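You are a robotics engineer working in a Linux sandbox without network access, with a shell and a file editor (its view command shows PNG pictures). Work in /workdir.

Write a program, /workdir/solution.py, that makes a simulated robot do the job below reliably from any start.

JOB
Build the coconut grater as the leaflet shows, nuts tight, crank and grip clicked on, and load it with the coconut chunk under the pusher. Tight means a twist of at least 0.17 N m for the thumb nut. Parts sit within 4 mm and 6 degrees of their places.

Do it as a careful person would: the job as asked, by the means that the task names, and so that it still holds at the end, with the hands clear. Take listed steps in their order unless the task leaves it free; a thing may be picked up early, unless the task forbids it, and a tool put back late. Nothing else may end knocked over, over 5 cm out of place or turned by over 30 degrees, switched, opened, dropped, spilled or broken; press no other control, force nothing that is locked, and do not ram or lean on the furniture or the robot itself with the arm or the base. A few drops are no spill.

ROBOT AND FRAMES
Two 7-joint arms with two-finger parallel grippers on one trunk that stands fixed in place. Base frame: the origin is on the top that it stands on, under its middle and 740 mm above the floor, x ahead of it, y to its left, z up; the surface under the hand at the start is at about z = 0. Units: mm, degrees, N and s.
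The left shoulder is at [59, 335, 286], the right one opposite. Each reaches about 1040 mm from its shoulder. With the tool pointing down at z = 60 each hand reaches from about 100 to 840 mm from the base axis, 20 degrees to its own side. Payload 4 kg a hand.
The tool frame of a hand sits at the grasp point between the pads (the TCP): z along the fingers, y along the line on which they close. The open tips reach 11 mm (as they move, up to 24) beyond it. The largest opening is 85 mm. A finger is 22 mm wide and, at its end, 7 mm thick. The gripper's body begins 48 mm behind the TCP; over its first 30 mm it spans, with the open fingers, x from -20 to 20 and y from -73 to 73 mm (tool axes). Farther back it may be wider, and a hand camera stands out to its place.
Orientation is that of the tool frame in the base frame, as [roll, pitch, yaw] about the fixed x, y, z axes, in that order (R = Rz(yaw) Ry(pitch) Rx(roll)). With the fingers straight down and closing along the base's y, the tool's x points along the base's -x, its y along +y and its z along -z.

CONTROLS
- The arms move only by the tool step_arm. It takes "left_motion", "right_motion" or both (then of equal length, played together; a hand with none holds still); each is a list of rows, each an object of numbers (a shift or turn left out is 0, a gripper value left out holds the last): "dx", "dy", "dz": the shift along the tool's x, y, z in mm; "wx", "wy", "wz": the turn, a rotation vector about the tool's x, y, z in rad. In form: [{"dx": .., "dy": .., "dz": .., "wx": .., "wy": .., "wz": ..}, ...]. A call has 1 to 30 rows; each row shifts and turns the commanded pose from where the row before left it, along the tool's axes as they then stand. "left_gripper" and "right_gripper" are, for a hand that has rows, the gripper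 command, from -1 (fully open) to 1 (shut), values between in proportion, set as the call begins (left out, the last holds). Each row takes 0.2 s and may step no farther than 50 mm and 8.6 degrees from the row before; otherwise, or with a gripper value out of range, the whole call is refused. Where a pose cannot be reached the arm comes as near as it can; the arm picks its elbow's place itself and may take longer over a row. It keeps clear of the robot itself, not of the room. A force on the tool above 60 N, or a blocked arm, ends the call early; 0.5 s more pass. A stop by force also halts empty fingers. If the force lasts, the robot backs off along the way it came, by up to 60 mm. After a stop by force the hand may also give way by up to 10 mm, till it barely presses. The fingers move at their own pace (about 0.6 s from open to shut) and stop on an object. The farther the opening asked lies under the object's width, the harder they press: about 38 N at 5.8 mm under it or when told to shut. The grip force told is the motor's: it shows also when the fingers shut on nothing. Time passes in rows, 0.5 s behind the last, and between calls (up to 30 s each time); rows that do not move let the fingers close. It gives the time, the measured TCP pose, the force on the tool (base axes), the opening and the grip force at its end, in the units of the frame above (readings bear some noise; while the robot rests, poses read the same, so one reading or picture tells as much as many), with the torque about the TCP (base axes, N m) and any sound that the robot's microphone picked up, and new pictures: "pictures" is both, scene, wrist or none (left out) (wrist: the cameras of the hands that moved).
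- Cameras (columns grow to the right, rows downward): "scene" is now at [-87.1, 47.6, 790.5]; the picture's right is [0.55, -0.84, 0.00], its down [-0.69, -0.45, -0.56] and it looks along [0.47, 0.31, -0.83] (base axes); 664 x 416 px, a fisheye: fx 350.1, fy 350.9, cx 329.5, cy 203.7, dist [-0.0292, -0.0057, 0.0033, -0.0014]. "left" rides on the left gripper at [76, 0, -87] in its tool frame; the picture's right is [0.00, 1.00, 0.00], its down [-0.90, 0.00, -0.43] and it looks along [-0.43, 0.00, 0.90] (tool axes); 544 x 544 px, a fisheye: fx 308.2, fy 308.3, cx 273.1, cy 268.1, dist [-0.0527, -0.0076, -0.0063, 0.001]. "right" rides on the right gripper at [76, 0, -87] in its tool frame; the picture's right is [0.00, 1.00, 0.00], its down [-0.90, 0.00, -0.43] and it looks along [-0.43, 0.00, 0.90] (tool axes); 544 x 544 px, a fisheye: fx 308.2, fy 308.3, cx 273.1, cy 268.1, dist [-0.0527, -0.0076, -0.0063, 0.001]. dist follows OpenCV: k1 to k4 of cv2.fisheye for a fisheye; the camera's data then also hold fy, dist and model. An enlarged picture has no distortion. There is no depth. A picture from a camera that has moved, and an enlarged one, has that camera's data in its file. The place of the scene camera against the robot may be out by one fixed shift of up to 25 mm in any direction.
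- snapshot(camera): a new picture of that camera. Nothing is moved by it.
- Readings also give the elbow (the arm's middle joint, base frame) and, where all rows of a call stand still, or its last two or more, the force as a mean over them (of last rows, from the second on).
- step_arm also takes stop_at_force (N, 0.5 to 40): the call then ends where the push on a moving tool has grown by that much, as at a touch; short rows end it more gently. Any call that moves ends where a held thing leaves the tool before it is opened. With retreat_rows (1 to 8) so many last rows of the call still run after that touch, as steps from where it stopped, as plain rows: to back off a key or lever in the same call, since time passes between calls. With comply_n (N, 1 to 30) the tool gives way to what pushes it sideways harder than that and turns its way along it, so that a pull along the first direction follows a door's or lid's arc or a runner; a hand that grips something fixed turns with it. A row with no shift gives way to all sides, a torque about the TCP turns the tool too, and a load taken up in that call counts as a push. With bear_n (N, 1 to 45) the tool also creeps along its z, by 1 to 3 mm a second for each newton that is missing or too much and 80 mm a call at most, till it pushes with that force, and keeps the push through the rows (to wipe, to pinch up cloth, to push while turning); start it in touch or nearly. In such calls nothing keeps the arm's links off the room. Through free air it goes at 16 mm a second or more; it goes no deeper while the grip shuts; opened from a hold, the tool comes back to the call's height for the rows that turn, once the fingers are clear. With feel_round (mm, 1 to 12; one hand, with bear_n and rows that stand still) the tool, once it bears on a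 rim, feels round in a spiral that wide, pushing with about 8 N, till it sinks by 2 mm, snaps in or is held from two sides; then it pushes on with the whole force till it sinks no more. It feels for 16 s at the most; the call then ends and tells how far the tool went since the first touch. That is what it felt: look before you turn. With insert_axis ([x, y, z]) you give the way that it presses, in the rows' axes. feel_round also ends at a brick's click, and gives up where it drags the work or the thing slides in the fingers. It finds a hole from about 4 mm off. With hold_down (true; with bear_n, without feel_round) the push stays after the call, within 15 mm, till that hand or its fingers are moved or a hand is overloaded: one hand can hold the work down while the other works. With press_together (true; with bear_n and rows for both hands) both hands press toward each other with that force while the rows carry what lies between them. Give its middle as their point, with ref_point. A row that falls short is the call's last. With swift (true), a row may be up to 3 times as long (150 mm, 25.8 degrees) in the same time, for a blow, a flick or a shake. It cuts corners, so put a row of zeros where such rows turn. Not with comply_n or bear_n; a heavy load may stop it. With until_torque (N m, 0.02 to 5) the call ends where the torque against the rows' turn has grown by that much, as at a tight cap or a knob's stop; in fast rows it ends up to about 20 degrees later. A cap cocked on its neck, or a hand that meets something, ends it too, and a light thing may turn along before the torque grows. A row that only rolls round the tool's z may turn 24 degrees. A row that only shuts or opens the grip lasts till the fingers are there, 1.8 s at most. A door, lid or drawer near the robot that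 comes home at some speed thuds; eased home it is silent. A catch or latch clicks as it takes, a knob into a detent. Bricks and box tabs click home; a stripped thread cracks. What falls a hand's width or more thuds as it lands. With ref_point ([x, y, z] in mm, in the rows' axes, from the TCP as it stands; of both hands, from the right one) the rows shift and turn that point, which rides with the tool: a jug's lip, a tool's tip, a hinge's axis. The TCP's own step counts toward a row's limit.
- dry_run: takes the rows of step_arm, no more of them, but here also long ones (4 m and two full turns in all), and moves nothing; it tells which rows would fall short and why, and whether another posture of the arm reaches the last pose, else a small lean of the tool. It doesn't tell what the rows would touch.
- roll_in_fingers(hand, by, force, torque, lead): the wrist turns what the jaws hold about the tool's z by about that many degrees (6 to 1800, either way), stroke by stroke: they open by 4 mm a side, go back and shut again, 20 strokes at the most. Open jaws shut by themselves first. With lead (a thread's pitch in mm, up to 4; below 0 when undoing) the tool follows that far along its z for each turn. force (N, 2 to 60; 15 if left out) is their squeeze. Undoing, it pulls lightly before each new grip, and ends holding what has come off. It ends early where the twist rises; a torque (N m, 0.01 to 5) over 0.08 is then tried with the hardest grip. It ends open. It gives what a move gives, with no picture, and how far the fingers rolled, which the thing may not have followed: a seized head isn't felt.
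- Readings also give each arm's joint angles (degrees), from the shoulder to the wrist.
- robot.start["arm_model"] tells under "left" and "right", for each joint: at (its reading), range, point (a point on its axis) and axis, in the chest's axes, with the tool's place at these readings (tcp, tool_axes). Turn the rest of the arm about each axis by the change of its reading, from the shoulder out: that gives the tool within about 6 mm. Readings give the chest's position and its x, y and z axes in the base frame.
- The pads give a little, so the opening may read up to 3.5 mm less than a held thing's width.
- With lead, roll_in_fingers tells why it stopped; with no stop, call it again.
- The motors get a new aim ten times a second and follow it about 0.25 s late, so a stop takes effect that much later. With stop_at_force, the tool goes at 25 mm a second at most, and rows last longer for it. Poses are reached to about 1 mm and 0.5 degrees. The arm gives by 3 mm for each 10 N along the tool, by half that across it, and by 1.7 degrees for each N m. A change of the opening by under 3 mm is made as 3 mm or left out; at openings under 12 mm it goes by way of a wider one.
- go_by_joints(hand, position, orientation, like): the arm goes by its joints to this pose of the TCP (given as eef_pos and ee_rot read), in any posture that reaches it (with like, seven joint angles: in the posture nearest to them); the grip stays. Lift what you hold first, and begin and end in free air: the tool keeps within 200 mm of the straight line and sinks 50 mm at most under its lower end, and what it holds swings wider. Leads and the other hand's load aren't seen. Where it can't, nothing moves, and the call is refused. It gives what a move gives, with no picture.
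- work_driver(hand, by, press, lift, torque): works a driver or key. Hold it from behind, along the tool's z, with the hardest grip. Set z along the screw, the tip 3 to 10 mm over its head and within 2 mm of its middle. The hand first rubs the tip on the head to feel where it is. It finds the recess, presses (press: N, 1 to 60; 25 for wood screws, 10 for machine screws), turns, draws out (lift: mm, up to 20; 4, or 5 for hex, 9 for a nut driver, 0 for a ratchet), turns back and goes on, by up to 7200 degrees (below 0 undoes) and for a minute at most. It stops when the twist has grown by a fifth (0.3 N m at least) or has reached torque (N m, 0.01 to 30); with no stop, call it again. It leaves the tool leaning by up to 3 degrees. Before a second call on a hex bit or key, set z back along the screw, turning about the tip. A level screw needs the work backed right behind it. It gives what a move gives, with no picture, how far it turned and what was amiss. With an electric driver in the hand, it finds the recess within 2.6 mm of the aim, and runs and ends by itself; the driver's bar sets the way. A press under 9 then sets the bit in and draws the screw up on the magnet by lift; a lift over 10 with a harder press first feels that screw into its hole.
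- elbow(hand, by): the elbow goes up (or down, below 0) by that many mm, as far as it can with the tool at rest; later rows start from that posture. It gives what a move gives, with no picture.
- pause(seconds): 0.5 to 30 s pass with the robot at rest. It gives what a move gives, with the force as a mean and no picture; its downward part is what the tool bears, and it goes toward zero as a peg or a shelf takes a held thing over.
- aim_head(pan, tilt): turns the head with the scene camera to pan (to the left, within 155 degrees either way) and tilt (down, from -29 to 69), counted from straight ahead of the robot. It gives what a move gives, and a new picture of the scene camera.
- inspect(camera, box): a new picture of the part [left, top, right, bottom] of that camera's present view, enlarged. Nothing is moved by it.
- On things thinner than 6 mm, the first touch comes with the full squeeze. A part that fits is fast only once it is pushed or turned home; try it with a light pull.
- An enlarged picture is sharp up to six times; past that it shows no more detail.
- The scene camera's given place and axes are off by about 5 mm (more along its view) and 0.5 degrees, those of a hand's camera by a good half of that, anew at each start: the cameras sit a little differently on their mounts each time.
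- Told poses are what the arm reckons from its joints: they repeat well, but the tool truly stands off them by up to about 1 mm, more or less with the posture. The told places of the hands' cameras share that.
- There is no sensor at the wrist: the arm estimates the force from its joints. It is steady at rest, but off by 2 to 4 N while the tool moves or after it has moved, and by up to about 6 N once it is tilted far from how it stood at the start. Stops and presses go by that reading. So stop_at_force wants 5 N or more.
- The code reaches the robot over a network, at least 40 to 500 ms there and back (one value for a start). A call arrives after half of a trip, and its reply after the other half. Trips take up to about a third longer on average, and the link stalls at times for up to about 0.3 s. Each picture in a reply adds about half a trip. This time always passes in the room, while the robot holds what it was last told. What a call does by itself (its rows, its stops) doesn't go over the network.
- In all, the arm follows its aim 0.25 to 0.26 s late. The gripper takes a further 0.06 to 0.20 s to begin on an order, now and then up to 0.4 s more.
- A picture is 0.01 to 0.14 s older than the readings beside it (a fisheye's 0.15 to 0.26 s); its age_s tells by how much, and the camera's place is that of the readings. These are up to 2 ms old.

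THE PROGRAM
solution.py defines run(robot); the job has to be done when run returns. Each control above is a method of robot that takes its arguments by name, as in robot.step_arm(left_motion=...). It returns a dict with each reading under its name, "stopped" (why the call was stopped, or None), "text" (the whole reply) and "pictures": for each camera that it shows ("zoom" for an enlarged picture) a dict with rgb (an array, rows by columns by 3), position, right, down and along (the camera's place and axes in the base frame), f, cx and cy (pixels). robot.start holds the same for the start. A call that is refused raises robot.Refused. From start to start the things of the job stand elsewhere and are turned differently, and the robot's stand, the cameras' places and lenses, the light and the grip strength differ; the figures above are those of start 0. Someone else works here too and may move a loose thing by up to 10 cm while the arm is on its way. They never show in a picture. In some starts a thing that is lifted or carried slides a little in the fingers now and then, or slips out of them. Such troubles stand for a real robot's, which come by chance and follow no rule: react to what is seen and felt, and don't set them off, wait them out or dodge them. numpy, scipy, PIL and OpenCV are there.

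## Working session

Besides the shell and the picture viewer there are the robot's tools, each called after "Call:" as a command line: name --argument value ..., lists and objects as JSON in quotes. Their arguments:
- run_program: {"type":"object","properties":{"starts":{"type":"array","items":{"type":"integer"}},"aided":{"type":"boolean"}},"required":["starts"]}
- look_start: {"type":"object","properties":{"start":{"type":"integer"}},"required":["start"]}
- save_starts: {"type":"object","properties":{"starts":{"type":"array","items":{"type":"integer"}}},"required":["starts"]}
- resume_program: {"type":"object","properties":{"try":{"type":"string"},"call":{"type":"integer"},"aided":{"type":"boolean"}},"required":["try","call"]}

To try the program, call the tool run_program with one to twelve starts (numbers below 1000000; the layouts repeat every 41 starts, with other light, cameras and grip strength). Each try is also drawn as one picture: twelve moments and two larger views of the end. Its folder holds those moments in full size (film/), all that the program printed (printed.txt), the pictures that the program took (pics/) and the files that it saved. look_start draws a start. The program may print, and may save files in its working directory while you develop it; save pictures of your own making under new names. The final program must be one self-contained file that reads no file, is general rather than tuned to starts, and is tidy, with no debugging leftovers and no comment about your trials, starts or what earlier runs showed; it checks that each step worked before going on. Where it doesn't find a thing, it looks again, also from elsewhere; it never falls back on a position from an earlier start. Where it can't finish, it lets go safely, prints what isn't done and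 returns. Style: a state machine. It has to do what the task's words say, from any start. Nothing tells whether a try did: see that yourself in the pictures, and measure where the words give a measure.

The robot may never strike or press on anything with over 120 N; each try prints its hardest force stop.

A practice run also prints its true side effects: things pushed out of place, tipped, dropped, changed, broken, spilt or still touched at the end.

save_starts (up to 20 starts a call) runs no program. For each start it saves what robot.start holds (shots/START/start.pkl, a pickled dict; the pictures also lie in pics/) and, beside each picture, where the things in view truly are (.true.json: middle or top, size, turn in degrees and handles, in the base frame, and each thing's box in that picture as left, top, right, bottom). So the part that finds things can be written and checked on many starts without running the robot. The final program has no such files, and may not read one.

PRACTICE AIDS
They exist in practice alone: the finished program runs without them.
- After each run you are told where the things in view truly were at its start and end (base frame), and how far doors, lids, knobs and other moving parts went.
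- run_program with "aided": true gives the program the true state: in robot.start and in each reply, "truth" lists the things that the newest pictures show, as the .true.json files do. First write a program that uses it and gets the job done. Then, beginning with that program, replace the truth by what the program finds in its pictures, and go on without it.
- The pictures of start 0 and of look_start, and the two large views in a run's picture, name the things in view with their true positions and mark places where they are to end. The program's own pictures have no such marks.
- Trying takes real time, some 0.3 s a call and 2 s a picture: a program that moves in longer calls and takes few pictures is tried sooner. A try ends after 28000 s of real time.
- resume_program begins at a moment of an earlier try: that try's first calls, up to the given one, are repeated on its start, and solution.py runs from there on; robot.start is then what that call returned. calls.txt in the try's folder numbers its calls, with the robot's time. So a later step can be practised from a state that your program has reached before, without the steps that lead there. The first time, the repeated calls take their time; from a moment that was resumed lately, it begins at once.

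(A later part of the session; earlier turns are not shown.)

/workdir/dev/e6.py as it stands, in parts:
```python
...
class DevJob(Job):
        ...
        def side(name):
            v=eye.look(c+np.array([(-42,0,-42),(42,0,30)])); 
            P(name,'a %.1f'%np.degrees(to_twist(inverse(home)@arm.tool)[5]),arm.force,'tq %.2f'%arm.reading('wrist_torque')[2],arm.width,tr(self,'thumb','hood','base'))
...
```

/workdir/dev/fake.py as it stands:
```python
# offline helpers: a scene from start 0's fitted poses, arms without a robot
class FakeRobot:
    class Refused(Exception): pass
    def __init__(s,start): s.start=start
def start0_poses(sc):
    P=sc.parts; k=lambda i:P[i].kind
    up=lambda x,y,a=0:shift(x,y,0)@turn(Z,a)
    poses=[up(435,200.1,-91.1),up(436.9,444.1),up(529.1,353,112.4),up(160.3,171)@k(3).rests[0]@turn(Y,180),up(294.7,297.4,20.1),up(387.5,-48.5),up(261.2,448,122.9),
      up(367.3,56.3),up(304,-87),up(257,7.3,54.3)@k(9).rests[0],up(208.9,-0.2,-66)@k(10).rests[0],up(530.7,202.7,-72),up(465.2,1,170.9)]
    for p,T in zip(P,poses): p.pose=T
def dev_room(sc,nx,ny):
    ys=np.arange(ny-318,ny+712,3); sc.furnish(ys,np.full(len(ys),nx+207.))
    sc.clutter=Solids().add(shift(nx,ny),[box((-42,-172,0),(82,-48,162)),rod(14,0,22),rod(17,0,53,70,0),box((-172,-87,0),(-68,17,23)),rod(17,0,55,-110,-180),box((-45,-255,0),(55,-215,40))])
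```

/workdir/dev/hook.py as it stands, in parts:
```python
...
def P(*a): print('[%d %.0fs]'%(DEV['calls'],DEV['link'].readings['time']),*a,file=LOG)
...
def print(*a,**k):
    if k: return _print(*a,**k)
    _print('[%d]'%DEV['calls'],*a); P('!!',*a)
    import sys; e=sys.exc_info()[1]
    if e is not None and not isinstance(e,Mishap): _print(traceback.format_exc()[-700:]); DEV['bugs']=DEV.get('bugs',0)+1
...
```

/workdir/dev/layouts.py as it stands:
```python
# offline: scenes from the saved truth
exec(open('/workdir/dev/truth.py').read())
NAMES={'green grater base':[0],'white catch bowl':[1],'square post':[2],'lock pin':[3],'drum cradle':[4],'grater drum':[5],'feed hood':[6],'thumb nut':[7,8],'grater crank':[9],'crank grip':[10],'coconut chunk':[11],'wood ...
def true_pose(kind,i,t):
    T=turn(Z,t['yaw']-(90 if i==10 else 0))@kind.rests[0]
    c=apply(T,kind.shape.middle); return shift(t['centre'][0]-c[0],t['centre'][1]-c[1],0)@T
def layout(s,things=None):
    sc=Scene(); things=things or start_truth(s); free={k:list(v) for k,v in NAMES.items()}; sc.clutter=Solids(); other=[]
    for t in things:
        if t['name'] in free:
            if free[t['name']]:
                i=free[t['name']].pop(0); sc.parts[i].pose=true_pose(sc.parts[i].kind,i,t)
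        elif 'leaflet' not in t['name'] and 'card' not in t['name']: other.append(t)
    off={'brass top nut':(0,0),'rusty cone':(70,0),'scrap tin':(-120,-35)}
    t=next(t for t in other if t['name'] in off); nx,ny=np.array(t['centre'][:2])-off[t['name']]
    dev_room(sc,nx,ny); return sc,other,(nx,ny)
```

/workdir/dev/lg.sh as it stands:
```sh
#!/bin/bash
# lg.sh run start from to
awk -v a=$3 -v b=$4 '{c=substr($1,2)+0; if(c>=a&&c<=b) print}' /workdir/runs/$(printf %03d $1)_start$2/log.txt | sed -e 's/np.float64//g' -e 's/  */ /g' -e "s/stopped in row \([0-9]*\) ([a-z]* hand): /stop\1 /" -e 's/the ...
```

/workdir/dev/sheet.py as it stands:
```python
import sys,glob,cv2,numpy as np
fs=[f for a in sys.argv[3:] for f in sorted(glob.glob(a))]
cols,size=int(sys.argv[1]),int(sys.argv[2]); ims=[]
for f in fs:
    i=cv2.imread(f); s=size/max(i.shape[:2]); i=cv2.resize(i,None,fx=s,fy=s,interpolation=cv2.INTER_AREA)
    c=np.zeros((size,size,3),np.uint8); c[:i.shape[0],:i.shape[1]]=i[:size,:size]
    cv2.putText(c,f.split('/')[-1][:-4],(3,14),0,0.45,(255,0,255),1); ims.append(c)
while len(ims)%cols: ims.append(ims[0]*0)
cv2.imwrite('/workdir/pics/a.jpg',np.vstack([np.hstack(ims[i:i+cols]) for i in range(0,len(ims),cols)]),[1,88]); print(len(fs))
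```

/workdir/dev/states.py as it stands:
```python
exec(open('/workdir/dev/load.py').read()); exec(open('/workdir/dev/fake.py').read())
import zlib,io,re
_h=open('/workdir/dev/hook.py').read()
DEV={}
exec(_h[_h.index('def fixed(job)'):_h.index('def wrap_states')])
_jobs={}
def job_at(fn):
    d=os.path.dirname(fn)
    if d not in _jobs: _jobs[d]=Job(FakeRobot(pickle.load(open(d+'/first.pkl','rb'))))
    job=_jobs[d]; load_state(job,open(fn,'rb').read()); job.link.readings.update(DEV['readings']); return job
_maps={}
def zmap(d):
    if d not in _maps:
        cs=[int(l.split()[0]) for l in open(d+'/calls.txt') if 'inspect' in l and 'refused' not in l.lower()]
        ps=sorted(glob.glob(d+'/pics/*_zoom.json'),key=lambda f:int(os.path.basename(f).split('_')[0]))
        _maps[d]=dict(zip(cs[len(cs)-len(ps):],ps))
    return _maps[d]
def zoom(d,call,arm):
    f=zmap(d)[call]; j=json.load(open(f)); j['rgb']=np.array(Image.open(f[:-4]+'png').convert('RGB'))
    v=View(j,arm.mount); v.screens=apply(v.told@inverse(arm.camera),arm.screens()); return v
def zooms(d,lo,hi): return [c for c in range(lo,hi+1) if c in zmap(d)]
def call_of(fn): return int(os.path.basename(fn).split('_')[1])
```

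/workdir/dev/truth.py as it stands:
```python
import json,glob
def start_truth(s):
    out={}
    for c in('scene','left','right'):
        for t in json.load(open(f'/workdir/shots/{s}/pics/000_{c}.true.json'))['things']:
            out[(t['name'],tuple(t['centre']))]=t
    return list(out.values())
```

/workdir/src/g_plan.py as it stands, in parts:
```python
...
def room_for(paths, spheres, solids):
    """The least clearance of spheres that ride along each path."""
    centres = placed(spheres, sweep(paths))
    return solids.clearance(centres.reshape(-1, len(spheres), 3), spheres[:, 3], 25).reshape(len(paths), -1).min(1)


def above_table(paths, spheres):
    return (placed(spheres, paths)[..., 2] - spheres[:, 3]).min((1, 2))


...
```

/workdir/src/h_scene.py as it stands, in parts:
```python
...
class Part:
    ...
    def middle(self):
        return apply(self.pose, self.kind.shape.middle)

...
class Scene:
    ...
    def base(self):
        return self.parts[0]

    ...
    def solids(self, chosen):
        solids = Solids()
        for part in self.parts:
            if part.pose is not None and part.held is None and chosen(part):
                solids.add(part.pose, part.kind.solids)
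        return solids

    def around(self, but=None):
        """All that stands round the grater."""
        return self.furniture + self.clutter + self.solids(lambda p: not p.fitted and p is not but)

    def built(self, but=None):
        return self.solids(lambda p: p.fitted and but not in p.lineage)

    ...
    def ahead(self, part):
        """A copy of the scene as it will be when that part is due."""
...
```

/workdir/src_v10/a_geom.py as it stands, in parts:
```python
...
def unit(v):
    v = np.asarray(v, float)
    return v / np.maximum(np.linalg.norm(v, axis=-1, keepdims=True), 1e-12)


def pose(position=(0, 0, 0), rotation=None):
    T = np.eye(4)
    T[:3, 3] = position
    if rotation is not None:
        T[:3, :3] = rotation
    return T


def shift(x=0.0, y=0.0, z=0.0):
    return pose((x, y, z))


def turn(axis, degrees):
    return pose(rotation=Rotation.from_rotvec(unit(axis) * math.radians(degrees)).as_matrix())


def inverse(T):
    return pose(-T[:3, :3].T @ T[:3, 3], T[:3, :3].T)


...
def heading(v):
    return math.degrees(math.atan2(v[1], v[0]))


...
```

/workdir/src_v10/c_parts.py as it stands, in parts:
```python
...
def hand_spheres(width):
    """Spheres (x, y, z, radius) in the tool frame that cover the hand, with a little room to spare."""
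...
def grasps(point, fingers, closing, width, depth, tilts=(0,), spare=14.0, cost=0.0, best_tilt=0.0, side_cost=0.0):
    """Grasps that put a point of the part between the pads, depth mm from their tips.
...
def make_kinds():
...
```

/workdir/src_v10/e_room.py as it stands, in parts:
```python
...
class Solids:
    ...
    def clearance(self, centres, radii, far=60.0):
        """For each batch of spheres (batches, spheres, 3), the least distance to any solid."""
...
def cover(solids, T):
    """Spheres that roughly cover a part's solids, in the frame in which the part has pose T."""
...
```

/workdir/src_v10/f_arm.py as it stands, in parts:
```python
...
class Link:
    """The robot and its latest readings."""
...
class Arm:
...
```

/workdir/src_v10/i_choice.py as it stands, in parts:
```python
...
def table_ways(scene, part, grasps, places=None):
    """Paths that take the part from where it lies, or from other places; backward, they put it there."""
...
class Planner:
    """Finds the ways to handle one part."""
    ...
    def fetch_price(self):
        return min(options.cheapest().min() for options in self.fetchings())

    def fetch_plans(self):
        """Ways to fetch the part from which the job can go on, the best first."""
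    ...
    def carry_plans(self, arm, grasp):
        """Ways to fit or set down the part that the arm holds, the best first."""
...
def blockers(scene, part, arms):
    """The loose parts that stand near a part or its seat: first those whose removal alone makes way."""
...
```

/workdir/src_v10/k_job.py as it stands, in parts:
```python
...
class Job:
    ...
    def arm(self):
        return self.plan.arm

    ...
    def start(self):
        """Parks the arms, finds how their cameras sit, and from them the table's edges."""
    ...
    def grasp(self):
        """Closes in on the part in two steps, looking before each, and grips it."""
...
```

```bash
cd /workdir; cat > dev/t51.py <<'EOF'
# recovery matrix: t51.py LAYOUT SEED SAMPLES part indices...
exec(open('/workdir/dev/load.py').read()); exec(open('/workdir/dev/fake.py').read()); exec(open('/workdir/dev/layouts.py').read())
def nm(p): return p.kind.label.split()[-1]
s,seed,N=map(int,sys.argv[1:4]); rng=np.random.default_rng(seed)
link=Link(FakeRobot(pickle.load(open(f'shots/{s}/start.pkl','rb')))); arms=[Arm(link,'left'),Arm(link,'right')]
sc0,_,_=layout(s)
for p in sc0.parts: p.lost=False
for a in arms: link.readings[a.side+'_joint angles']=np.degrees(a.rest)
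def solve(sc,part):
    out=[]
    def errands():
        yield sc.due
        yield from blockers(sc,sc.due,arms)
    for n in range(6):
        for p in errands():
            plans=Planner(sc,p,arms).fetch_plans()
            if plans: break
        else: return out+['!!(%.0f)'%Planner(sc,part,arms).fetch_price()]
        f=plans[0]; p.held=inverse(f.grasp.tool); link.readings[f.arm.side+'_joint angles']=np.degrees(f.last)
        c=Planner(sc,p,arms).carry_plans(f.arm,f.grasp); p.held=None; link.readings[f.arm.side+'_joint angles']=np.degrees(f.arm.rest)
        if not c: return out+['??']
        if c[0].spot is None: return out+['%s%.0f'%(f.arm.side[0],f.price)]
        p.pose=c[0].spot; p.moves+=1
        out.append('[%s%s%.0f>%d]'%('' if p is part else nm(p)+' ',f.arm.side[0],f.price,np.argmax([r[2,:3]@p.pose[2,:3] for r in p.kind.rests])))
    return out+['!!long']
for i in map(int,sys.argv[4:]):
    for k,rest in enumerate(sc0.parts[i].kind.rests):
        res=[]; t=time.time()
        for n in range(N):
            sc=sc0.ahead(sc0.parts[i]); part=sc.parts[i]; part.failures=[]
            while True:
                c=part.middle[:2]+rng.normal(0,50,2) if rng.random()<0.6 else sc.base.middle[:2]+rng.normal(0,100,2)
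                if seed==0: c=np.array([rng.uniform(200,420),rng.uniform(-100,300)])
                T=shift(*c,0)@turn(Z,rng.uniform(0,360))@rest
                sp=cover(part.kind.solids,T)
                if c[0]>20 and (sc.around(part)+sc.built()).clearance(sp[None,:,:3],sp[:,3])[0]>(0 if seed else 55): break
            part.pose=T; r=solve(sc,part); res.append(''.join(r)+(' @%.0f,%.0f'%tuple(c) if r[-1][0] in '!?' else ''))
        print('%-7s%d'%(nm(part),k),' | '.join(res),'%.0fs'%(time.time()-t),flush=True)
EOF
export OMP_NUM_THREADS=1; (timeout 560 python3 dev/t51.py 0 0 1 1 2 3 4 5 > /tmp/a.txt 2>&1 &) ; timeout 560 python3 dev/t51.py 0 0 1 6 7 9 10 11 12 > /tmp/b.txt 2>&1; sleep 20; cat /tmp/a.txt /tmp/b.txt
```

```text
hood   0 r2 0s
hood   1 [r12>1]l5 9s
hood   2 r12 0s
hood   3 [r22>3][l14>2]r7 19s
hood   4 [l25>3][r16>2]r7 20s
hood   5 [r22>3][l13>2]r7 20s
nut    0 r2 0s
nut    1 [nut l7>0][chunk l10>0][crank r8>0][pusher l8>0]!!(1) @240,252 56s
nut    2 [r12>0]r2 5s
nut    3 [r10>0]r2 5s
crank  0 r11 0s
crank  1 r4 0s
crank  2 [r10>2]r3 5s
crank  3 [pusher r8>0][grip l9>0][chunk l10>0]!!(1) @329,-51 44s
grip   0 r4 1s
grip   1 r3 1s
grip   2 [r10>0]r3 14s
chunk  0 l2 0s
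chunk  1 l9 0s
chunk  2 [l17>1]r9 4s
pusher 0 l1 0s
pusher 1 r4 0s
pusher 2 [r17>1]r8 4s
```

```bash
cd /workdir; sleep 45; cat /tmp/a.txt; pgrep -f t51 | wc -l
```

```text
2
```

```bash
cd /workdir; pkill -f t51; sed -i 's/(0 if seed else 55)/(0 if seed else 20)/' dev/t51.py; export OMP_NUM_THREADS=1; (timeout 400 python3 dev/t51.py 0 0 1 1 2 3 > /tmp/a.txt 2>&1 &) ; timeout 400 python3 dev/t51.py 0 0 1 4 5 > /tmp/b.txt 2>&1; sleep 5; cat /tmp/a.txt /tmp/b.txt
```

```text
bowl   0 l1 1s
bowl   1 [pin r11>0][chunk l7>0][crank l8>0][nut r7>0][grip l9>0][post l6>0]!!long @243,131 32s
post   0 r2 1s
post   1 [r13>1]r5 9s
post   2 [r12>2]r5 9s
pin    0 l4 0s
cradle 0 r2 0s
cradle 1 [r22>1][l13>0]l1 32s
cradle 2 [l14>0]l1 16s
cradle 3 r4 0s
cradle 4 l2 0s
cradle 5 [l21>1][l14>0]l1 31s
cradle 6 [r22>2][l13>0]l1 32s
drum   0 r1 1s
drum   1 r5 1s
```

```bash
cd /workdir; cat /tmp/a.txt | tail -1; pkill -f t51; grep -h -B0 "held thing left\|has left the fingers" runs/04[5-8]_start*/log.txt | cut -c1-90 | head -30; cat > dev/t52.py <<'EOF'
exec(open('/workdir/dev/load.py').read())
np.set_printoptions(precision=2,suppress=True,linewidth=200)
for name,k in make_kinds().items():
    if name=='base': continue
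    V=np.concatenate([p.vertices for p in k.shape.pieces if len(p.vertices)]); 
    vol=0;m=np.zeros(3)
    for p in k.shape.pieces:
        if len(p.faces)==0: continue
        t=p.vertices[p.faces]; v=np.einsum('ij,ij->i',t[:,0],np.cross(t[:,1],t[:,2]))/6
        if abs(v.sum())<1: continue
        vol+=abs(v.sum()); m+=np.sign(v.sum())*(v[:,None]*t.sum(1)/4).sum(0)
    c=m/vol; H=V[ConvexHull(V).vertices]-c
    rng=np.random.default_rng(0); D=unit(rng.normal(size=(1500,3)))
    for it,st in enumerate([0.06]*80+[0.02]*60+[0.005]*60):
        C=unit(D[:,None]+st*rng.normal(size=(len(D),10,3))); C[:,0]=D
        h=(C@H.T).max(2); D=C[np.arange(len(D)),h.argmin(1)]
    if k.turned: D=np.stack([np.hypot(D[:,0],D[:,1]),0*D[:,0],D[:,2]],1)
    out=[]
    while len(D):
        near=(D@D[:200].T>0.99); j=near.sum(0).argmax(); d=unit(D[near[:,j]].mean(0))
        if near[:,j].sum()>8: out.append('%s %d%%'%(d,near[:,j].sum()/15))
        D=D[~near[:,j]]
    print(name,'com',c,'\n   ','; '.join(out),'\n    have',[(-r[2,:3]).round(2).tolist() for r in k.rests])
EOF
OMP_NUM_THREADS=1 python3 dev/t52.py
```

```text
pin    1 [crank r9>0][drum r7>0][nut l7>0][nut r7>0][grip l9>0][pusher l8>0]!!long @323,-11 100s
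[127 373s]   step right 8 {} [398.2, 22.4, 63.7] F [-1.8, -0.4, 0.7] w 0.0 32.1 ['stopped 
--
[800 1820s]   step right 5 {} [465.3, 154.5, 173.7] F [-1.3, -0.8, -0.2] w 0.0 31.5 ['hear
--
[384 815s]   go left dq 34 off 7.2 [ 35.  10. -17.  98.   4.  73. -94.] [298.2, 53.6, 299.
--
[260 638s]   step left 9 {} [475.9, 195.5, 186.3] F [0.9, 0.8, -1.3] w 0.0 22.1 ['heard: t
--
[178 461s]   step left 9 {} [193.7, 17.8, 206.5] F [1.6, -0.7, -1.3] w 0.0 29.9 ['stopped 
--
[151 441s]   step left 8 {} [458.4, 447.0, 167.9] F [2.6, 0.3, 0.1] w 0.0 23.6 ['stopped i
--
[623 1356s]   go right dq 30 off 26.0 [ 32.  20. -24.  82.   7.  80.  28.] [343.5, 3.7, 31
--
[495 1047s]   step right 9 {} [305.8, 47.2, 185.1] F [-1.5, 0.4, -1.1] w 0.0 29.5 ['stoppe
--
[512 1074s]   step right 8 {} [384.3, -12.1, 59.6] F [-0.4, 0.4, 0.2] w 0.0 29.5 ['stopped
--
[604 1255s]   go right dq 18 off 26.7 [ 58.  39.  -2.  69. -15.  96. -43.] [218.0, 90.0, 2
--
[211 493s]   go right dq 50 off 20.5 [ 55.  32.   2.  98.  -1.  60. -14.] [302.1, 4.0, 137
--
[720 1496s]   go right dq 26 off 25.9 [ 11.  46. -20.  83. -22.  80. -62.] [370.3, -14.4, 
--
[406 873s]   step left 9 {} [224.7, 57.1, 191.9] F [1.3, -1.1, -0.2] w 0.0 22.1 ['heard: t
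--
[171 421s] !! carry: the post has left the fingers
--
[536 1143s]   step right 9 {} [452.8, -37.2, 200.2] F [-2.3, 0.3, -1.0] w 0.0 34.8 ['stopp
bowl com [-0.   -0.   18.32] 
    [ 0.  0. -1.] 73%; [0. 0. 1.] 26% 
    have [[-0.0, -0.0, -1.0], [-0.0, -0.0, 1.0]]
post com [-0.   -0.   46.17] 
    [-1. -0.  0.] 28%; [ 1. -0.  0.] 24%; [-0.  1. -0.] 23%; [ 0. -1.  0.] 22%; [ 0. -0. -1.] 1% 
    have [[-0.0, -0.0, -1.0], [1.0, -0.0, -0.0], [-0.0, 1.0, -0.0]]
pin com [-0.    0.    4.55] 
    [-1.  0. -0.] 25%; [ 1.  0. -0.] 22%; [-0.  1. -0.] 22%; [-0. -1. -0.] 21%; [0. 0. 1.] 7% 
    have [[-0.0, -1.0, -0.0], [-0.0, -0.0, 1.0]]
cradle com [ 1.9 -0.  28.1] 
    [ 1.  0. -0.] 17%; [-1. -0. -0.] 14%; [-0.84 -0.   -0.55] 13%; [-0.62  0.    0.79] 11%; [ 0.84  0.   -0.55] 11%; [0.62 0.   0.79] 10%; [ 0.    0.65 -0.76] 8%; [ 0. -0. -1.] 8%; [ 0.   -0.65 -0.76] 6% 
    have [[-0.0, -0.0, -1.0], [1.0, -0.0, -0.0], [-1.0, -0.0, -0.0], [-0.0, 0.65, -0.76], [-0.0, -0.65, -0.76], [0.61, -0.0, 0.79], [-0.61, -0.0, 0.79]]
drum com [ 0.    0.   28.69] 
    [1. 0. 0.] 88%; [ 0.  0. -1.] 11% 
    have [[-0.0, -0.0, -1.0], [1.0, -0.0, -0.0]]
hood com [ 1.77 -0.   27.12] 
    [-1. -0.  0.] 30%; [1. 0. 0.] 29%; [ 0. -0. -1.] 20%; [ 0.   -0.84  0.54] 7%; [0.   0.84 0.54] 7%; [ 0. -0.  1.] 4% 
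    have [[-0.0, -0.0, -1.0], [1.0, -0.0, -0.0], [-1.0, -0.0, -0.0], [-0.0, -0.0, 1.0], [-0.0, 0.84, 0.54], [-0.0, -0.84, 0.54]]
nut com [-0.    0.   14.63] 
    [ 0.95  0.   -0.32] 38%; [ 1.  0. -0.] 35%; [0. 0. 1.] 21%; [ 0.  0. -1.] 5% 
    have [[-0.0, -0.0, -1.0], [-0.0, -0.0, 1.0], [1.0, -0.0, -0.0], [0.95, -0.0, -0.32]]
crank com [27.85 -0.    7.24] 
    [ 0.06 -1.    0.  ] 29%; [ 0.  0. -1.] 29%; [ 0.06  1.   -0.  ] 28%; [-0.17  0.    0.98] 11% 
    have [[0.06, -1.0, -0.0], [0.06, 1.0, -0.0], [-0.0, -0.0, -1.0], [-0.17, -0.0, 0.98]]
grip com [-0.    0.   23.82] 
    [ 1.    0.   -0.04] 93%; [ 0.  0. -1.] 3%; [0. 0. 1.] 3% 
    have [[-0.0, -1.0, -0.04], [-0.0, -0.0, -1.0], [-0.0, -0.0, 1.0]]
chunk com [-0.   -0.   11.77] 
    [0. 0. 1.] 18%; [-1. -0.  0.] 18%; [ 1.  0. -0.] 16%; [-0.  1. -0.] 16%; [-0. -0. -1.] 15%; [-0. -1. -0.] 15% 
    have [[-0.0, -0.0, -1.0], [1.0, -0.0, -0.0], [-0.0, -0.0, 1.0]]
pusher com [-0.    0.   28.02] 
    [-1. -0.  0.] 25%; [ 1. -0.  0.] 23%; [-0.  1.  0.] 22%; [ 0. -1.  0.] 21%; [ 0. -0. -1.] 7%; [0. 0. 1.] 0% 
    have [[-0.0, -0.0, -1.0], [1.0, -0.0, -0.0], [-0.0, -0.0, 1.0]]
```

```bash
cd /workdir; dev/lg.sh 48 18 163 330 150 | grep -v " go \|step" | head -50; ls runs/048_start18/state*CHOOSE*; python3 dev/sheet.py 3 400 'runs/048_start18/R0[6-9]*'
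```

```text
[164 410s] locate post 0.97 d[-0.5 2.1 -0.3] r[0. 0. 0.2] err[ 0.1 -0.6 -0.9] y35.0 t0 #80
[166 413s] locate post 0.95 d[-0.2 0.1 0.2] r[ 0. 0. -0.2] err[-0. -0.5 -0.7] y35.0 t0 #81
[168 417s] LIFT post 
[170 421s] CARRY post 
[171 421s] !! carry: the post has left the fingers
[171 421s] RECOVER post 
[172 423s] CHOOSE 
[172 423s] SEARCH 
[175 425s] blob [517. 149.] 393 post 1.10 err[ 1.1 -0.9 -0. ] y-3.0 t90 #82
[176 425s] blob [511. 2.] 292 post 0.42 err[ -4.5 -105.1 36.6] y-3.0 t90 #83
[176 425s] CHOOSE 
[176 425s] STUDY 
[179 435s] locate post 1.00 d[-3. -2.3 -0.4] r[0. 0. 0.] err[-1.9 -3.2 -0.5] y-3.0 t90 #84
[179 435s] merit 1.17
[179 435s] locate post 0.92 d[-3. -2.3 -0.4] r[0. 0. 0.1] err[-1.8 -3.2 -0.5] y-3.0 t90 #85
[179 435s] merit 1.08
[179 435s] locate post 0.93 d[ 0.2 0.5 -0.3] r[ 0. -0. 0.1] err[-1.6 -2.7 -0.8] y-3.0 t90 #86
[179 435s] merit 1.09
[179 435s] preference 32
[179 435s] CHOOSE 
[179 435s] APPROACH lock pin 
[183 450s] GRASP lock pin right 11.2 [0.0, 0.0, -1.0]
[185 451s] locate pin 0.87 d[ 2.8 -2.2 0. ] r[0. 0. 0.4] err[ 1.9 -0.7 -0.1] y-111.0 t0 #87
[187 454s] locate pin 0.89 d[ 0. -0.1 -0.2] r[ 0. -0. -0.6] err[ 1.9 -1. -0.3] y-111.0 t0 #88
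[189 458s] LIFT lock pin 
[191 463s] CARRY lock pin 
[192 463s] locate pin 0.98 d[0.8 0.2 0.2] r[0.2 0.8 0.2] err[ 2.5 -0. -0.1] y-111.0 t0 #89
[192 463s] locate pinPEG 0.96 d[0. 0.1 0. ] r[-0. -0. -0.1] err[ 2.6 0. -0.1] y-111.0 t0 #90
[194 472s] SET_DOWN lock pin right 9.2 [-0.01, -0.01, -1.0]
[195 472s] locate pin 0.99 d[ 0.5 0.6 -0.2] r[-0.1 0.2 -0. ] err[-0.5 -1.9 -0.4] y135.0 t1 #91
[195 472s] locate pinPEG 1.00 d[ 0. -0. 0.] r[-0. 0. -0.] err[-0.5 -1.9 -0.4] y135.0 t1 #92
[202 483s] locate pin 0.87 d[-0.3 -0.6 -0.1] r[0. 0. 0.5] err[-0.2 -2.7 -0.2] y135.0 t0 #93
[202 483s] CHOOSE 
[202 483s] APPROACH crank grip 
[204 495s] GRASP crank grip right 7.9 [-0.02, -0.46, -0.89]
[206 496s] locate grip 0.91 d[1.1 0.6 0.1] r[-0. 0. 0.1] err[ 1.4 -1.9 0.4] y-93.0 t88 #94
[208 498s] locate grip 0.89 d[0.2 0.2 0.1] r[ 0. -0. 0.2] err[ 1.6 -1.7 0.6] y-93.0 t88 #95
[210 503s] LIFT crank grip 
[212 507s] CARRY crank grip 
[213 507s] locate grip 0.80 d[ 0.9 0.2 -1.6] r[ 3.8 -0.2 0.2] err[ 0.9 -1.6 0.9] y-90.0 t83 #96
[214 516s] SET_DOWN crank grip right 7.2 [-0.37, -0.37, -0.85]
[215 516s] locate grip 0.78 d[ 0.1 0.4 -0.2] r[ 0.1 -0.1 0.1] err[ 1.1 -1.7 0.6] y-127.0 t87 #97
[222 527s] locate grip 0.89 d[-5.3 5.5 0. ] r[-0. -0. 0.4] err[ 0.6 -1.4 0.5] y139.0 t88 #98
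[222 527s] CHOOSE 
[222 527s] APPROACH thumb nut 
[224 535s] GRASP thumb nut right 6.9 [-0.0, 0.0, -1.0]
[226 536s] locate nut 0.99 d[-0.1 0.9 0.1] r[0. 0. 0.] err[ 0.5 -1.3 -0.1] y12.0 t0 #99
[228 538s] locate nut 0.98 d[-0.4 -0.2 0.1] r[0. 0. 0.] err[ 0.1 -1.5 0.1] y12.0 t0 #100
[230 542s] LIFT thumb nut 
[232 547s] CARRY thumb nut 
runs/048_start18/state_0067_CHOOSE.pkl
runs/048_start18/state_0070_CHOOSE.pkl
runs/048_start18/state_0072_CHOOSE.pkl
runs/048_start18/state_0074_CHOOSE.pkl
runs/048_start18/state_0076_CHOOSE.pkl
runs/048_start18/state_0079_CHOOSE.pkl
runs/048_start18/state_0135_CHOOSE.pkl
runs/048_start18/state_0161_CHOOSE.pkl
runs/048_start18/state_0172_CHOOSE.pkl
runs/048_start18/state_0176_CHOOSE.pkl
runs/048_start18/state_0179_CHOOSE.pkl
runs/048_start18/state_0202_CHOOSE.pkl
runs/048_start18/state_0222_CHOOSE.pkl
runs/048_start18/state_0242_CHOOSE.pkl
runs/048_start18/state_0265_CHOOSE.pkl
14
```

View /workdir/pics/a.jpg

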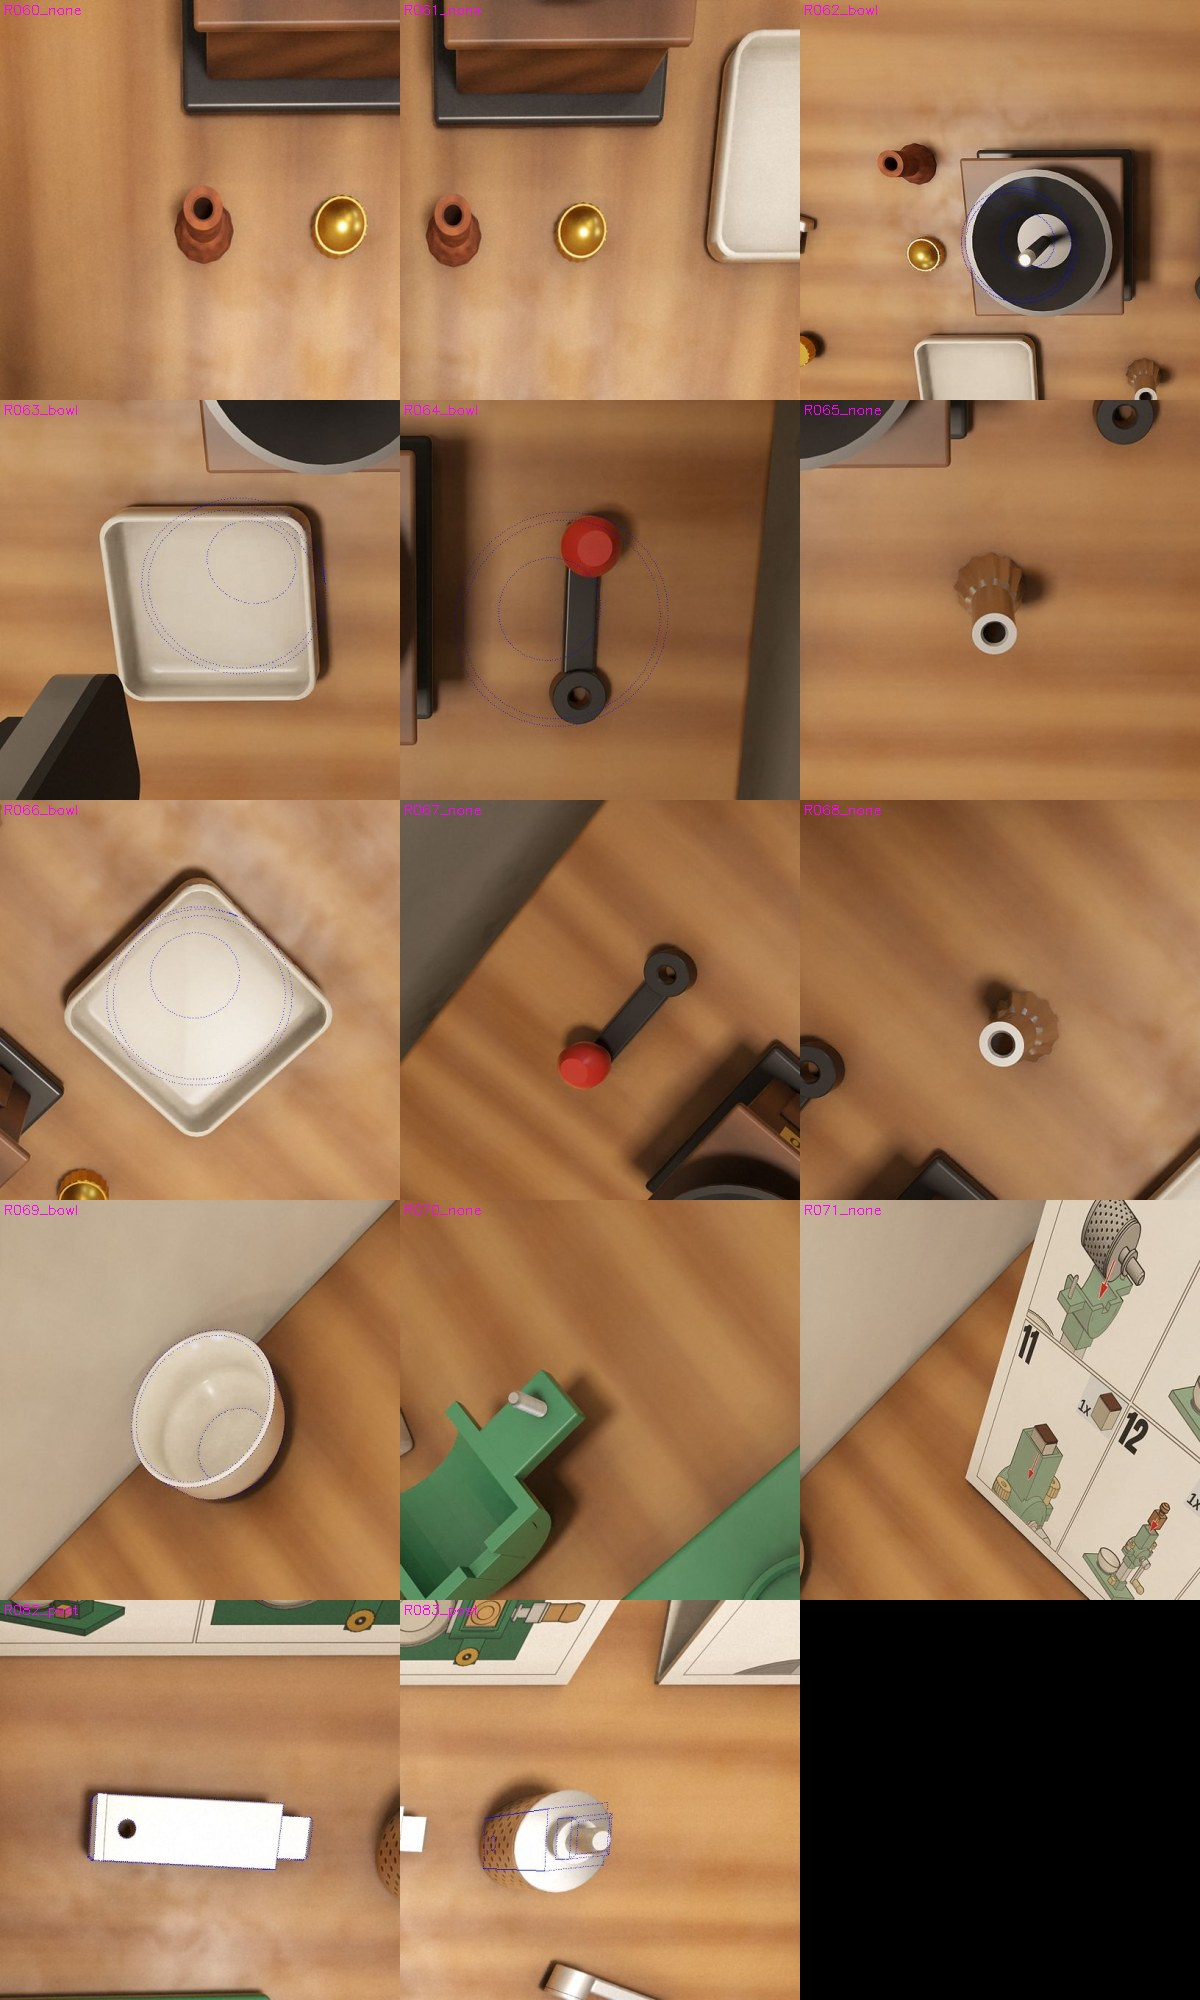

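```bash
cd /workdir; cat > dev/t50.py <<'EOF'
exec(open('/workdir/dev/states.py').read())
np.set_printoptions(precision=0,suppress=True,linewidth=200)
job=job_at('runs/048_start18/state_0179_CHOOSE.pkl'); sc=job.scene; part=sc.due
print(part.kind.label, part.middle, sc.base.pose[:3,3], heading(sc.base.pose[:3,0]))
print([(T[:3,3],h) for T,h,r in sc.furniture.entries[-6:]])
print([(T[:3,3],h) for T,h,r in sc.clutter.entries if np.linalg.norm(T[:2,3]-part.middle[:2])<200])
print([(p.kind.label,p.middle) for p in sc.parts if np.linalg.norm(p.middle[:2]-part.middle[:2])<200])
ways=table_ways(sc,part,part.kind.grasps)
print(len(ways.paths),np.isfinite(ways.prices).sum())
for k in range(len(ways.paths)):
    g=ways.grasps[ways.grasp[k]]; P=ways.paths[k:k+1]; h=hand_spheres(g.opening)
    print(P[0,1,:3,3],P[0,1,:3,2]*100,'%.1f'%ways.prices[k],'table %.0f'%above_table(P,np.concatenate([h,hand_spheres(g.width)]))[0],[round(room_for(P,h,s)[0]) for s in (sc.furniture,sc.clutter,sc.solids(lambda p:not p.fitted and p is not part),sc.built())])
print(Planner(sc,part,job.arms).fetch_price())
EOF
OMP_NUM_THREADS=1 python3 dev/t50.py | awk 'NR<8 || NR%3==0'
```

```text
post [511. 141.  14.] [376. 197.  -1.] -89.02908722323795
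[(array([ 707., -404.,   98.]), array([ 60., 100., 160.])), (array([ 707., -230.,   98.]), array([ 60., 100., 160.])), (array([707., -56.,  98.]), array([ 60., 100., 160.])), (array([707., 117.,  98.]), array([ 60.,  99., 160.])), (array([707., 288.,  98.]), array([ 60.,  99., 160.])), (array([707., 459.,  98.]), array([ 60.,  99., 160.]))]
[]
[('base', array([377., 197.,  22.])), ('catch bowl', array([376., 231.,  37.])), ('post', array([511., 141.,  14.])), ('grater drum', array([504.,  72.,  46.]))]
28 0
[509. 103.  17.] [  5.  96. -26.] inf table -66 [25, -32, -12, 25]
[509. 103.  17.] [  5.  96. -26.] inf table -18 [25, -14, -12, 25]
[509. 103.  22.] [  4.  86. -50.] inf table 2 [25, 25, -18, 25]
[510. 108.  30.] [  2.  50. -87.] inf table 5 [25, 25, -24, 25]
[511. 130.  25.] [  3.  71. -71.] inf table 3 [25, 25, -24, 25]
[512. 153.  25.] [ -3. -71. -71.] inf table 3 [25, 25, 25, 25]
[509. 103.  17.] [  5.  96. -26.] inf table -66 [25, -32, -12, 25]
[509. 105.  26.] [  3.  71. -71.] inf table 3 [25, 25, -15, 25]
[510. 108.  30.] [  2.  50. -87.] inf table 5 [25, 25, -24, 25]
[511. 141.  30.] [  -0.   -0. -100.] inf table 7 [25, 25, 24, 25]
[511. 130.  25.] [  3.  71. -71.] inf table 3 [25, 25, -24, 25]
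```

```bash
cd /workdir; dev/lg.sh 48 9 60 330 150 | grep -v "locate\|step\|merit\|prefer" | head -120; cat runs/048_start9/printed.txt | head
```

```text
[62 188s] blob [ 352. -374.] 2589 crank 0.69 err[ 135. -521.7 -1. ] y-103.0 t88 #29
[63 188s] blob [ 204. -303.] 1536 crank 0.48 err[ -85.8 -478.6 -0.9] y-103.0 t88 #30
[64 188s] blob [ 334. -508.] 282 crank 0.52 err[ 73. -687.3 -1. ] y-103.0 t88 #31
[65 188s] blob [ 214. -454.] 210 crank 0.43 err[ -19.2 -608.1 -0.9] y-103.0 t88 #32
[66 188s] blob [ 331. -268.] 111 nut 0.65 err[ -2.2 -202.9 -0.2] y131.0 t0 #33
[67 188s] blob [ 464. -206.] 8 none #34
[71 233s] blob [ 378. -376.] 2970 crank 0.65 err[ 45.7 -566.3 -1. ] y-103.0 t88 #35
[72 233s] blob [ 212. -303.] 1443 crank 0.78 err[ -84.3 -483.6 -1. ] y-103.0 t88 #36
[73 233s] blob [ 342. -509.] 337 crank 0.49 err[ 78.1 -689.3 -1. ] y-103.0 t88 #37
[74 233s] blob [ 221. -455.] 146 grip 0.41 err[ -59.8 -334.7 0.5] y-166.0 t88 #38
[75 233s] blob [ 332. -270.] 112 nut 0.79 err[ -7.3 -202.7 -0.1] y131.0 t0 #39
[75 233s] CHOOSE 
[75 233s] STUDY 
[78 274s] CHOOSE 
[78 274s] STUDY 
[80 277s] CHOOSE 
[80 277s] STUDY 
[82 280s] CHOOSE 
[82 280s] STUDY 
[86 292s] CHOOSE 
[86 292s] STUDY 
[90 301s] CHOOSE 
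[90 301s] APPROACH base 
[92 314s] GRASP base right 1.1 [0.05, 0.25, -0.97]
[98 323s] SHIFT_BASE base 
[103 334s] CHOOSE 
[103 334s] STUDY 
[109 350s] CHOOSE 
[109 350s] SEARCH 
[112 353s] blob [390. 153.] 2964 base 1.36 err[ 0.3 1.6 -0. ] y-31.0 t0 #52
[113 353s] blob [259. 305.] 42 none #53
[123 377s] blob [254. 309.] 46 none #54
[124 377s] blob [285. 418.] 25 none #55
[131 395s] blob [238. 307.] 81 none #56
[135 404s] blob [ 345. -394.] 2332 none #57
[136 404s] blob [ 202. -312.] 1494 none #58
[137 404s] blob [ 400. -272.] 128 none #59
[138 404s] blob [ 329. -271.] 101 none #60
[140 414s] go right dq 67 off 7.6 [29. 3. -7. 93. 1. 88. 9.] [316.5, -153.7, 364.5] []
[141 418s] go right dq 69 off 8.2 [ 28. -3. -7. 100. -2. 88. 78.] [269.6, -171.1, 362.2] []
[144 423s] blob [ 211. -310.] 1415 none #61
[145 423s] blob [ 331. -271.] 108 none #62
[150 436s] blob [ 302. -346.] 3978 none #63
[151 436s] blob [ 333. -507.] 279 none #64
[152 436s] blob [ 213. -454.] 210 none #65
[153 436s] blob [ 331. -268.] 116 none #66
[154 436s] blob [ 471. -194.] 8 none #67
[158 444s] blob [ 363. -382.] 2243 none #68
[159 444s] blob [ 213. -303.] 1459 none #69
[160 444s] blob [ 343. -509.] 331 none #70
[161 444s] blob [ 221. -453.] 138 none #71
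[162 444s] blob [ 333. -269.] 119 none #72
[163 450s] go right dq 59 off 8.7 [ 16. 2. -8. 105. -24. 60. -65.] [367.1, -69.5, 334.9] []
[167 453s] blob [258. 307.] 33 none #73
[168 453s] blob [552. 353.] 20 none #74
[171 458s] blob [133. 156.] 83 none #75
[172 458s] blob [106. 184.] 8 none #76
[177 478s] go right dq 62 off 10.8 [ 18. 2. 2. 113. -32. 58. 41.] [359.1, -92.1, 303.9] []
[178 482s] go right dq 63 off 20.1 [ -1. 0. 21. 107. -25. 80. -22.] [367.3, -311.7, 334.9] []
[179 484s] go right dq 0 off 10.1 [ -1. 0. 21. 107. -25. 80. -22.] [367.3, -311.6, 335.0] []
[180 485s] go right dq 0 off 20.1 [ -1. 0. 21. 107. -25. 80. -22.] [367.4, -311.6, 335.0] []
[181 487s] go right dq 0 off 6.7 [ -1. 0. 21. 107. -25. 80. -22.] [367.3, -311.6, 334.9] []
[182 488s] go right dq 0 off 13.4 [ -1. 0. 21. 107. -25. 80. -22.] [367.3, -311.6, 335.0] []
[184 493s] go right dq 39 off 5.4 [-16. 0. 6. 106. -25. 80. -22.] [366.7, -311.4, 334.9] []
[186 493s] blob [ 292. -345.] 4156 none #77
[187 493s] blob [ 331. -269.] 106 none #78
[188 493s] blob [ 467. -200.] 30 none #79
[191 500s] blob [ 213. -304.] 1449 none #80
[192 500s] blob [ 334. -269.] 112 none #81
[195 503s] blob [ 354. -358.] 3005 none #82
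[196 503s] blob [ 205. -300.] 1598 none #83
[197 503s] blob [ 338. -509.] 305 none #84
[198 503s] blob [ 214. -450.] 193 none #85
[199 503s] blob [ 470. -201.] 12 none #86
[203 510s] blob [ 373. -359.] 3435 none #87
[204 510s] blob [ 211. -301.] 1549 none #88
[205 510s] blob [ 343. -508.] 335 none #89
[206 510s] blob [ 221. -452.] 154 none #90
[209 520s] go left dq 23 off 5.5 [ -1. -2. -4. 109. -27. 69. -45.] [367.2, 178.8, 335.6] []
[211 523s] go left dq 41 off 4.8 [ -7. -6. -3. 104. -8. 75. -86.] [367.5, 307.9, 358.3] []
[213 523s] blob [445. 369.] 121 none #91
[214 523s] blob [228. 304.] 42 none #92
[215 523s] blob [275. 420.] 38 none #93
[216 523s] blob [256. 303.] 31 none #94
[221 530s] blob [241. 306.] 109 none #95
[222 530s] blob [125. 278.] 69 none #96
[223 530s] blob [270. 426.] 38 none #97
[227 537s] blob [ 204. -317.] 1725 none #98
[228 537s] blob [ 331. -272.] 130 none #99
[232 547s] blob [ 213. -325.] 1696 none #100
[236 553s] blob [ 343. -426.] 3046 none #101
[237 553s] blob [ 201. -312.] 1518 none #102
[238 553s] blob [ 208. -470.] 254 none #103
[239 553s] blob [ 402. -273.] 118 none #104
[240 553s] blob [ 330. -273.] 98 none #105
[243 559s] blob [ 381. -429.] 4124 none #106
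[244 559s] blob [ 211. -312.] 1428 none #107
[245 559s] blob [ 222. -468.] 204 none #108
[246 559s] blob [ 330. -274.] 101 none #109
[246 559s] FINISH base 
[248 569s] !! Not done: catch bowl, post, lock pin, drum cradle, grater drum, feed hood, thumb nut, thumb nut, crank, crank grip, coconut chunk, pushe
[248 569s] end; cpu 217 s
[249 569s] audit bowl ? post ? pin ? cradle ? drum ? hood ? nut ? nut ? crank ? grip ? chunk ? pusher ?
[248] Not done: catch bowl, post, lock pin, drum cradle, grater drum, feed hood, thumb nut, thumb nut, crank, crank grip, coconut chunk, pusher
```

```bash
cd /workdir; dev/lg.sh 48 9 90 112 170 | head -40; python3 dev/sheet.py 3 450 'runs/048_start9/L04[6-9]*' 'runs/048_start9/L05[01]*'
```

```text
[90 301s] locate hood 0.94 d[ 1.1 -0.2 0.3] r[ 0. 0. -0.1] err[1.1 0.9 0.1] y-131.0 t0 #46
[90 301s] merit 1.30
[90 301s] locate hood 0.86 d[-0.1 -0.2 0.2] r[ 0. 0. -0.] err[1. 0.8 0.3] y-131.0 t0 #47
[90 301s] merit 1.20
[90 301s] preference 94
[90 301s] CHOOSE 
[90 301s] APPROACH base 
[92 314s] GRASP base right 1.1 [0.05, 0.25, -0.97]
[94 316s] locate base 0.94 d[0.7 0.4 0.4] r[ 0. 0. -0.] err[1.2 1.1 0.2] y-11.0 t0 #48
[96 318s] locate base 0.97 d[-0.2 -0.2 0.2] r[ 0. 0. -0.1] err[1. 1. 0.4] y-11.0 t0 #49
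[97 321s] step right 9 {'t_force': 10} [456.5, 130.2, 43.9] F [-1.8, -0.6, 1.7] w 57.1 0.0 
[98 323s] step right 3 {'gripper': 1.0} [457.1, 130.1, 43.6] F [-2.7, -0.1, 1.4] w 42.8 43.4 
[98 323s] SHIFT_BASE base 
[103 334s] CHOOSE 
[103 334s] STUDY 
[106 341s] locate base 0.35 d[ 5.2 -6.8 -0.1] r[0. 0. 4.] err[ 4.4 7.2 -0.3] y-31.0 t0 #50
[106 341s] merit 0.51
[109 350s] locate base 0.33 d[ 3.2 -6.7 0.1] r[0. 0. 5.6] err[ 2.4 7.3 -0.1] y-31.0 t0 #51
[109 350s] merit 0.47
[109 350s] CHOOSE 
[109 350s] SEARCH 
[112 353s] blob [390. 153.] 2964 base 1.36 err[ 0.3 1.6 -0. ] y-31.0 t0 #52
6
```

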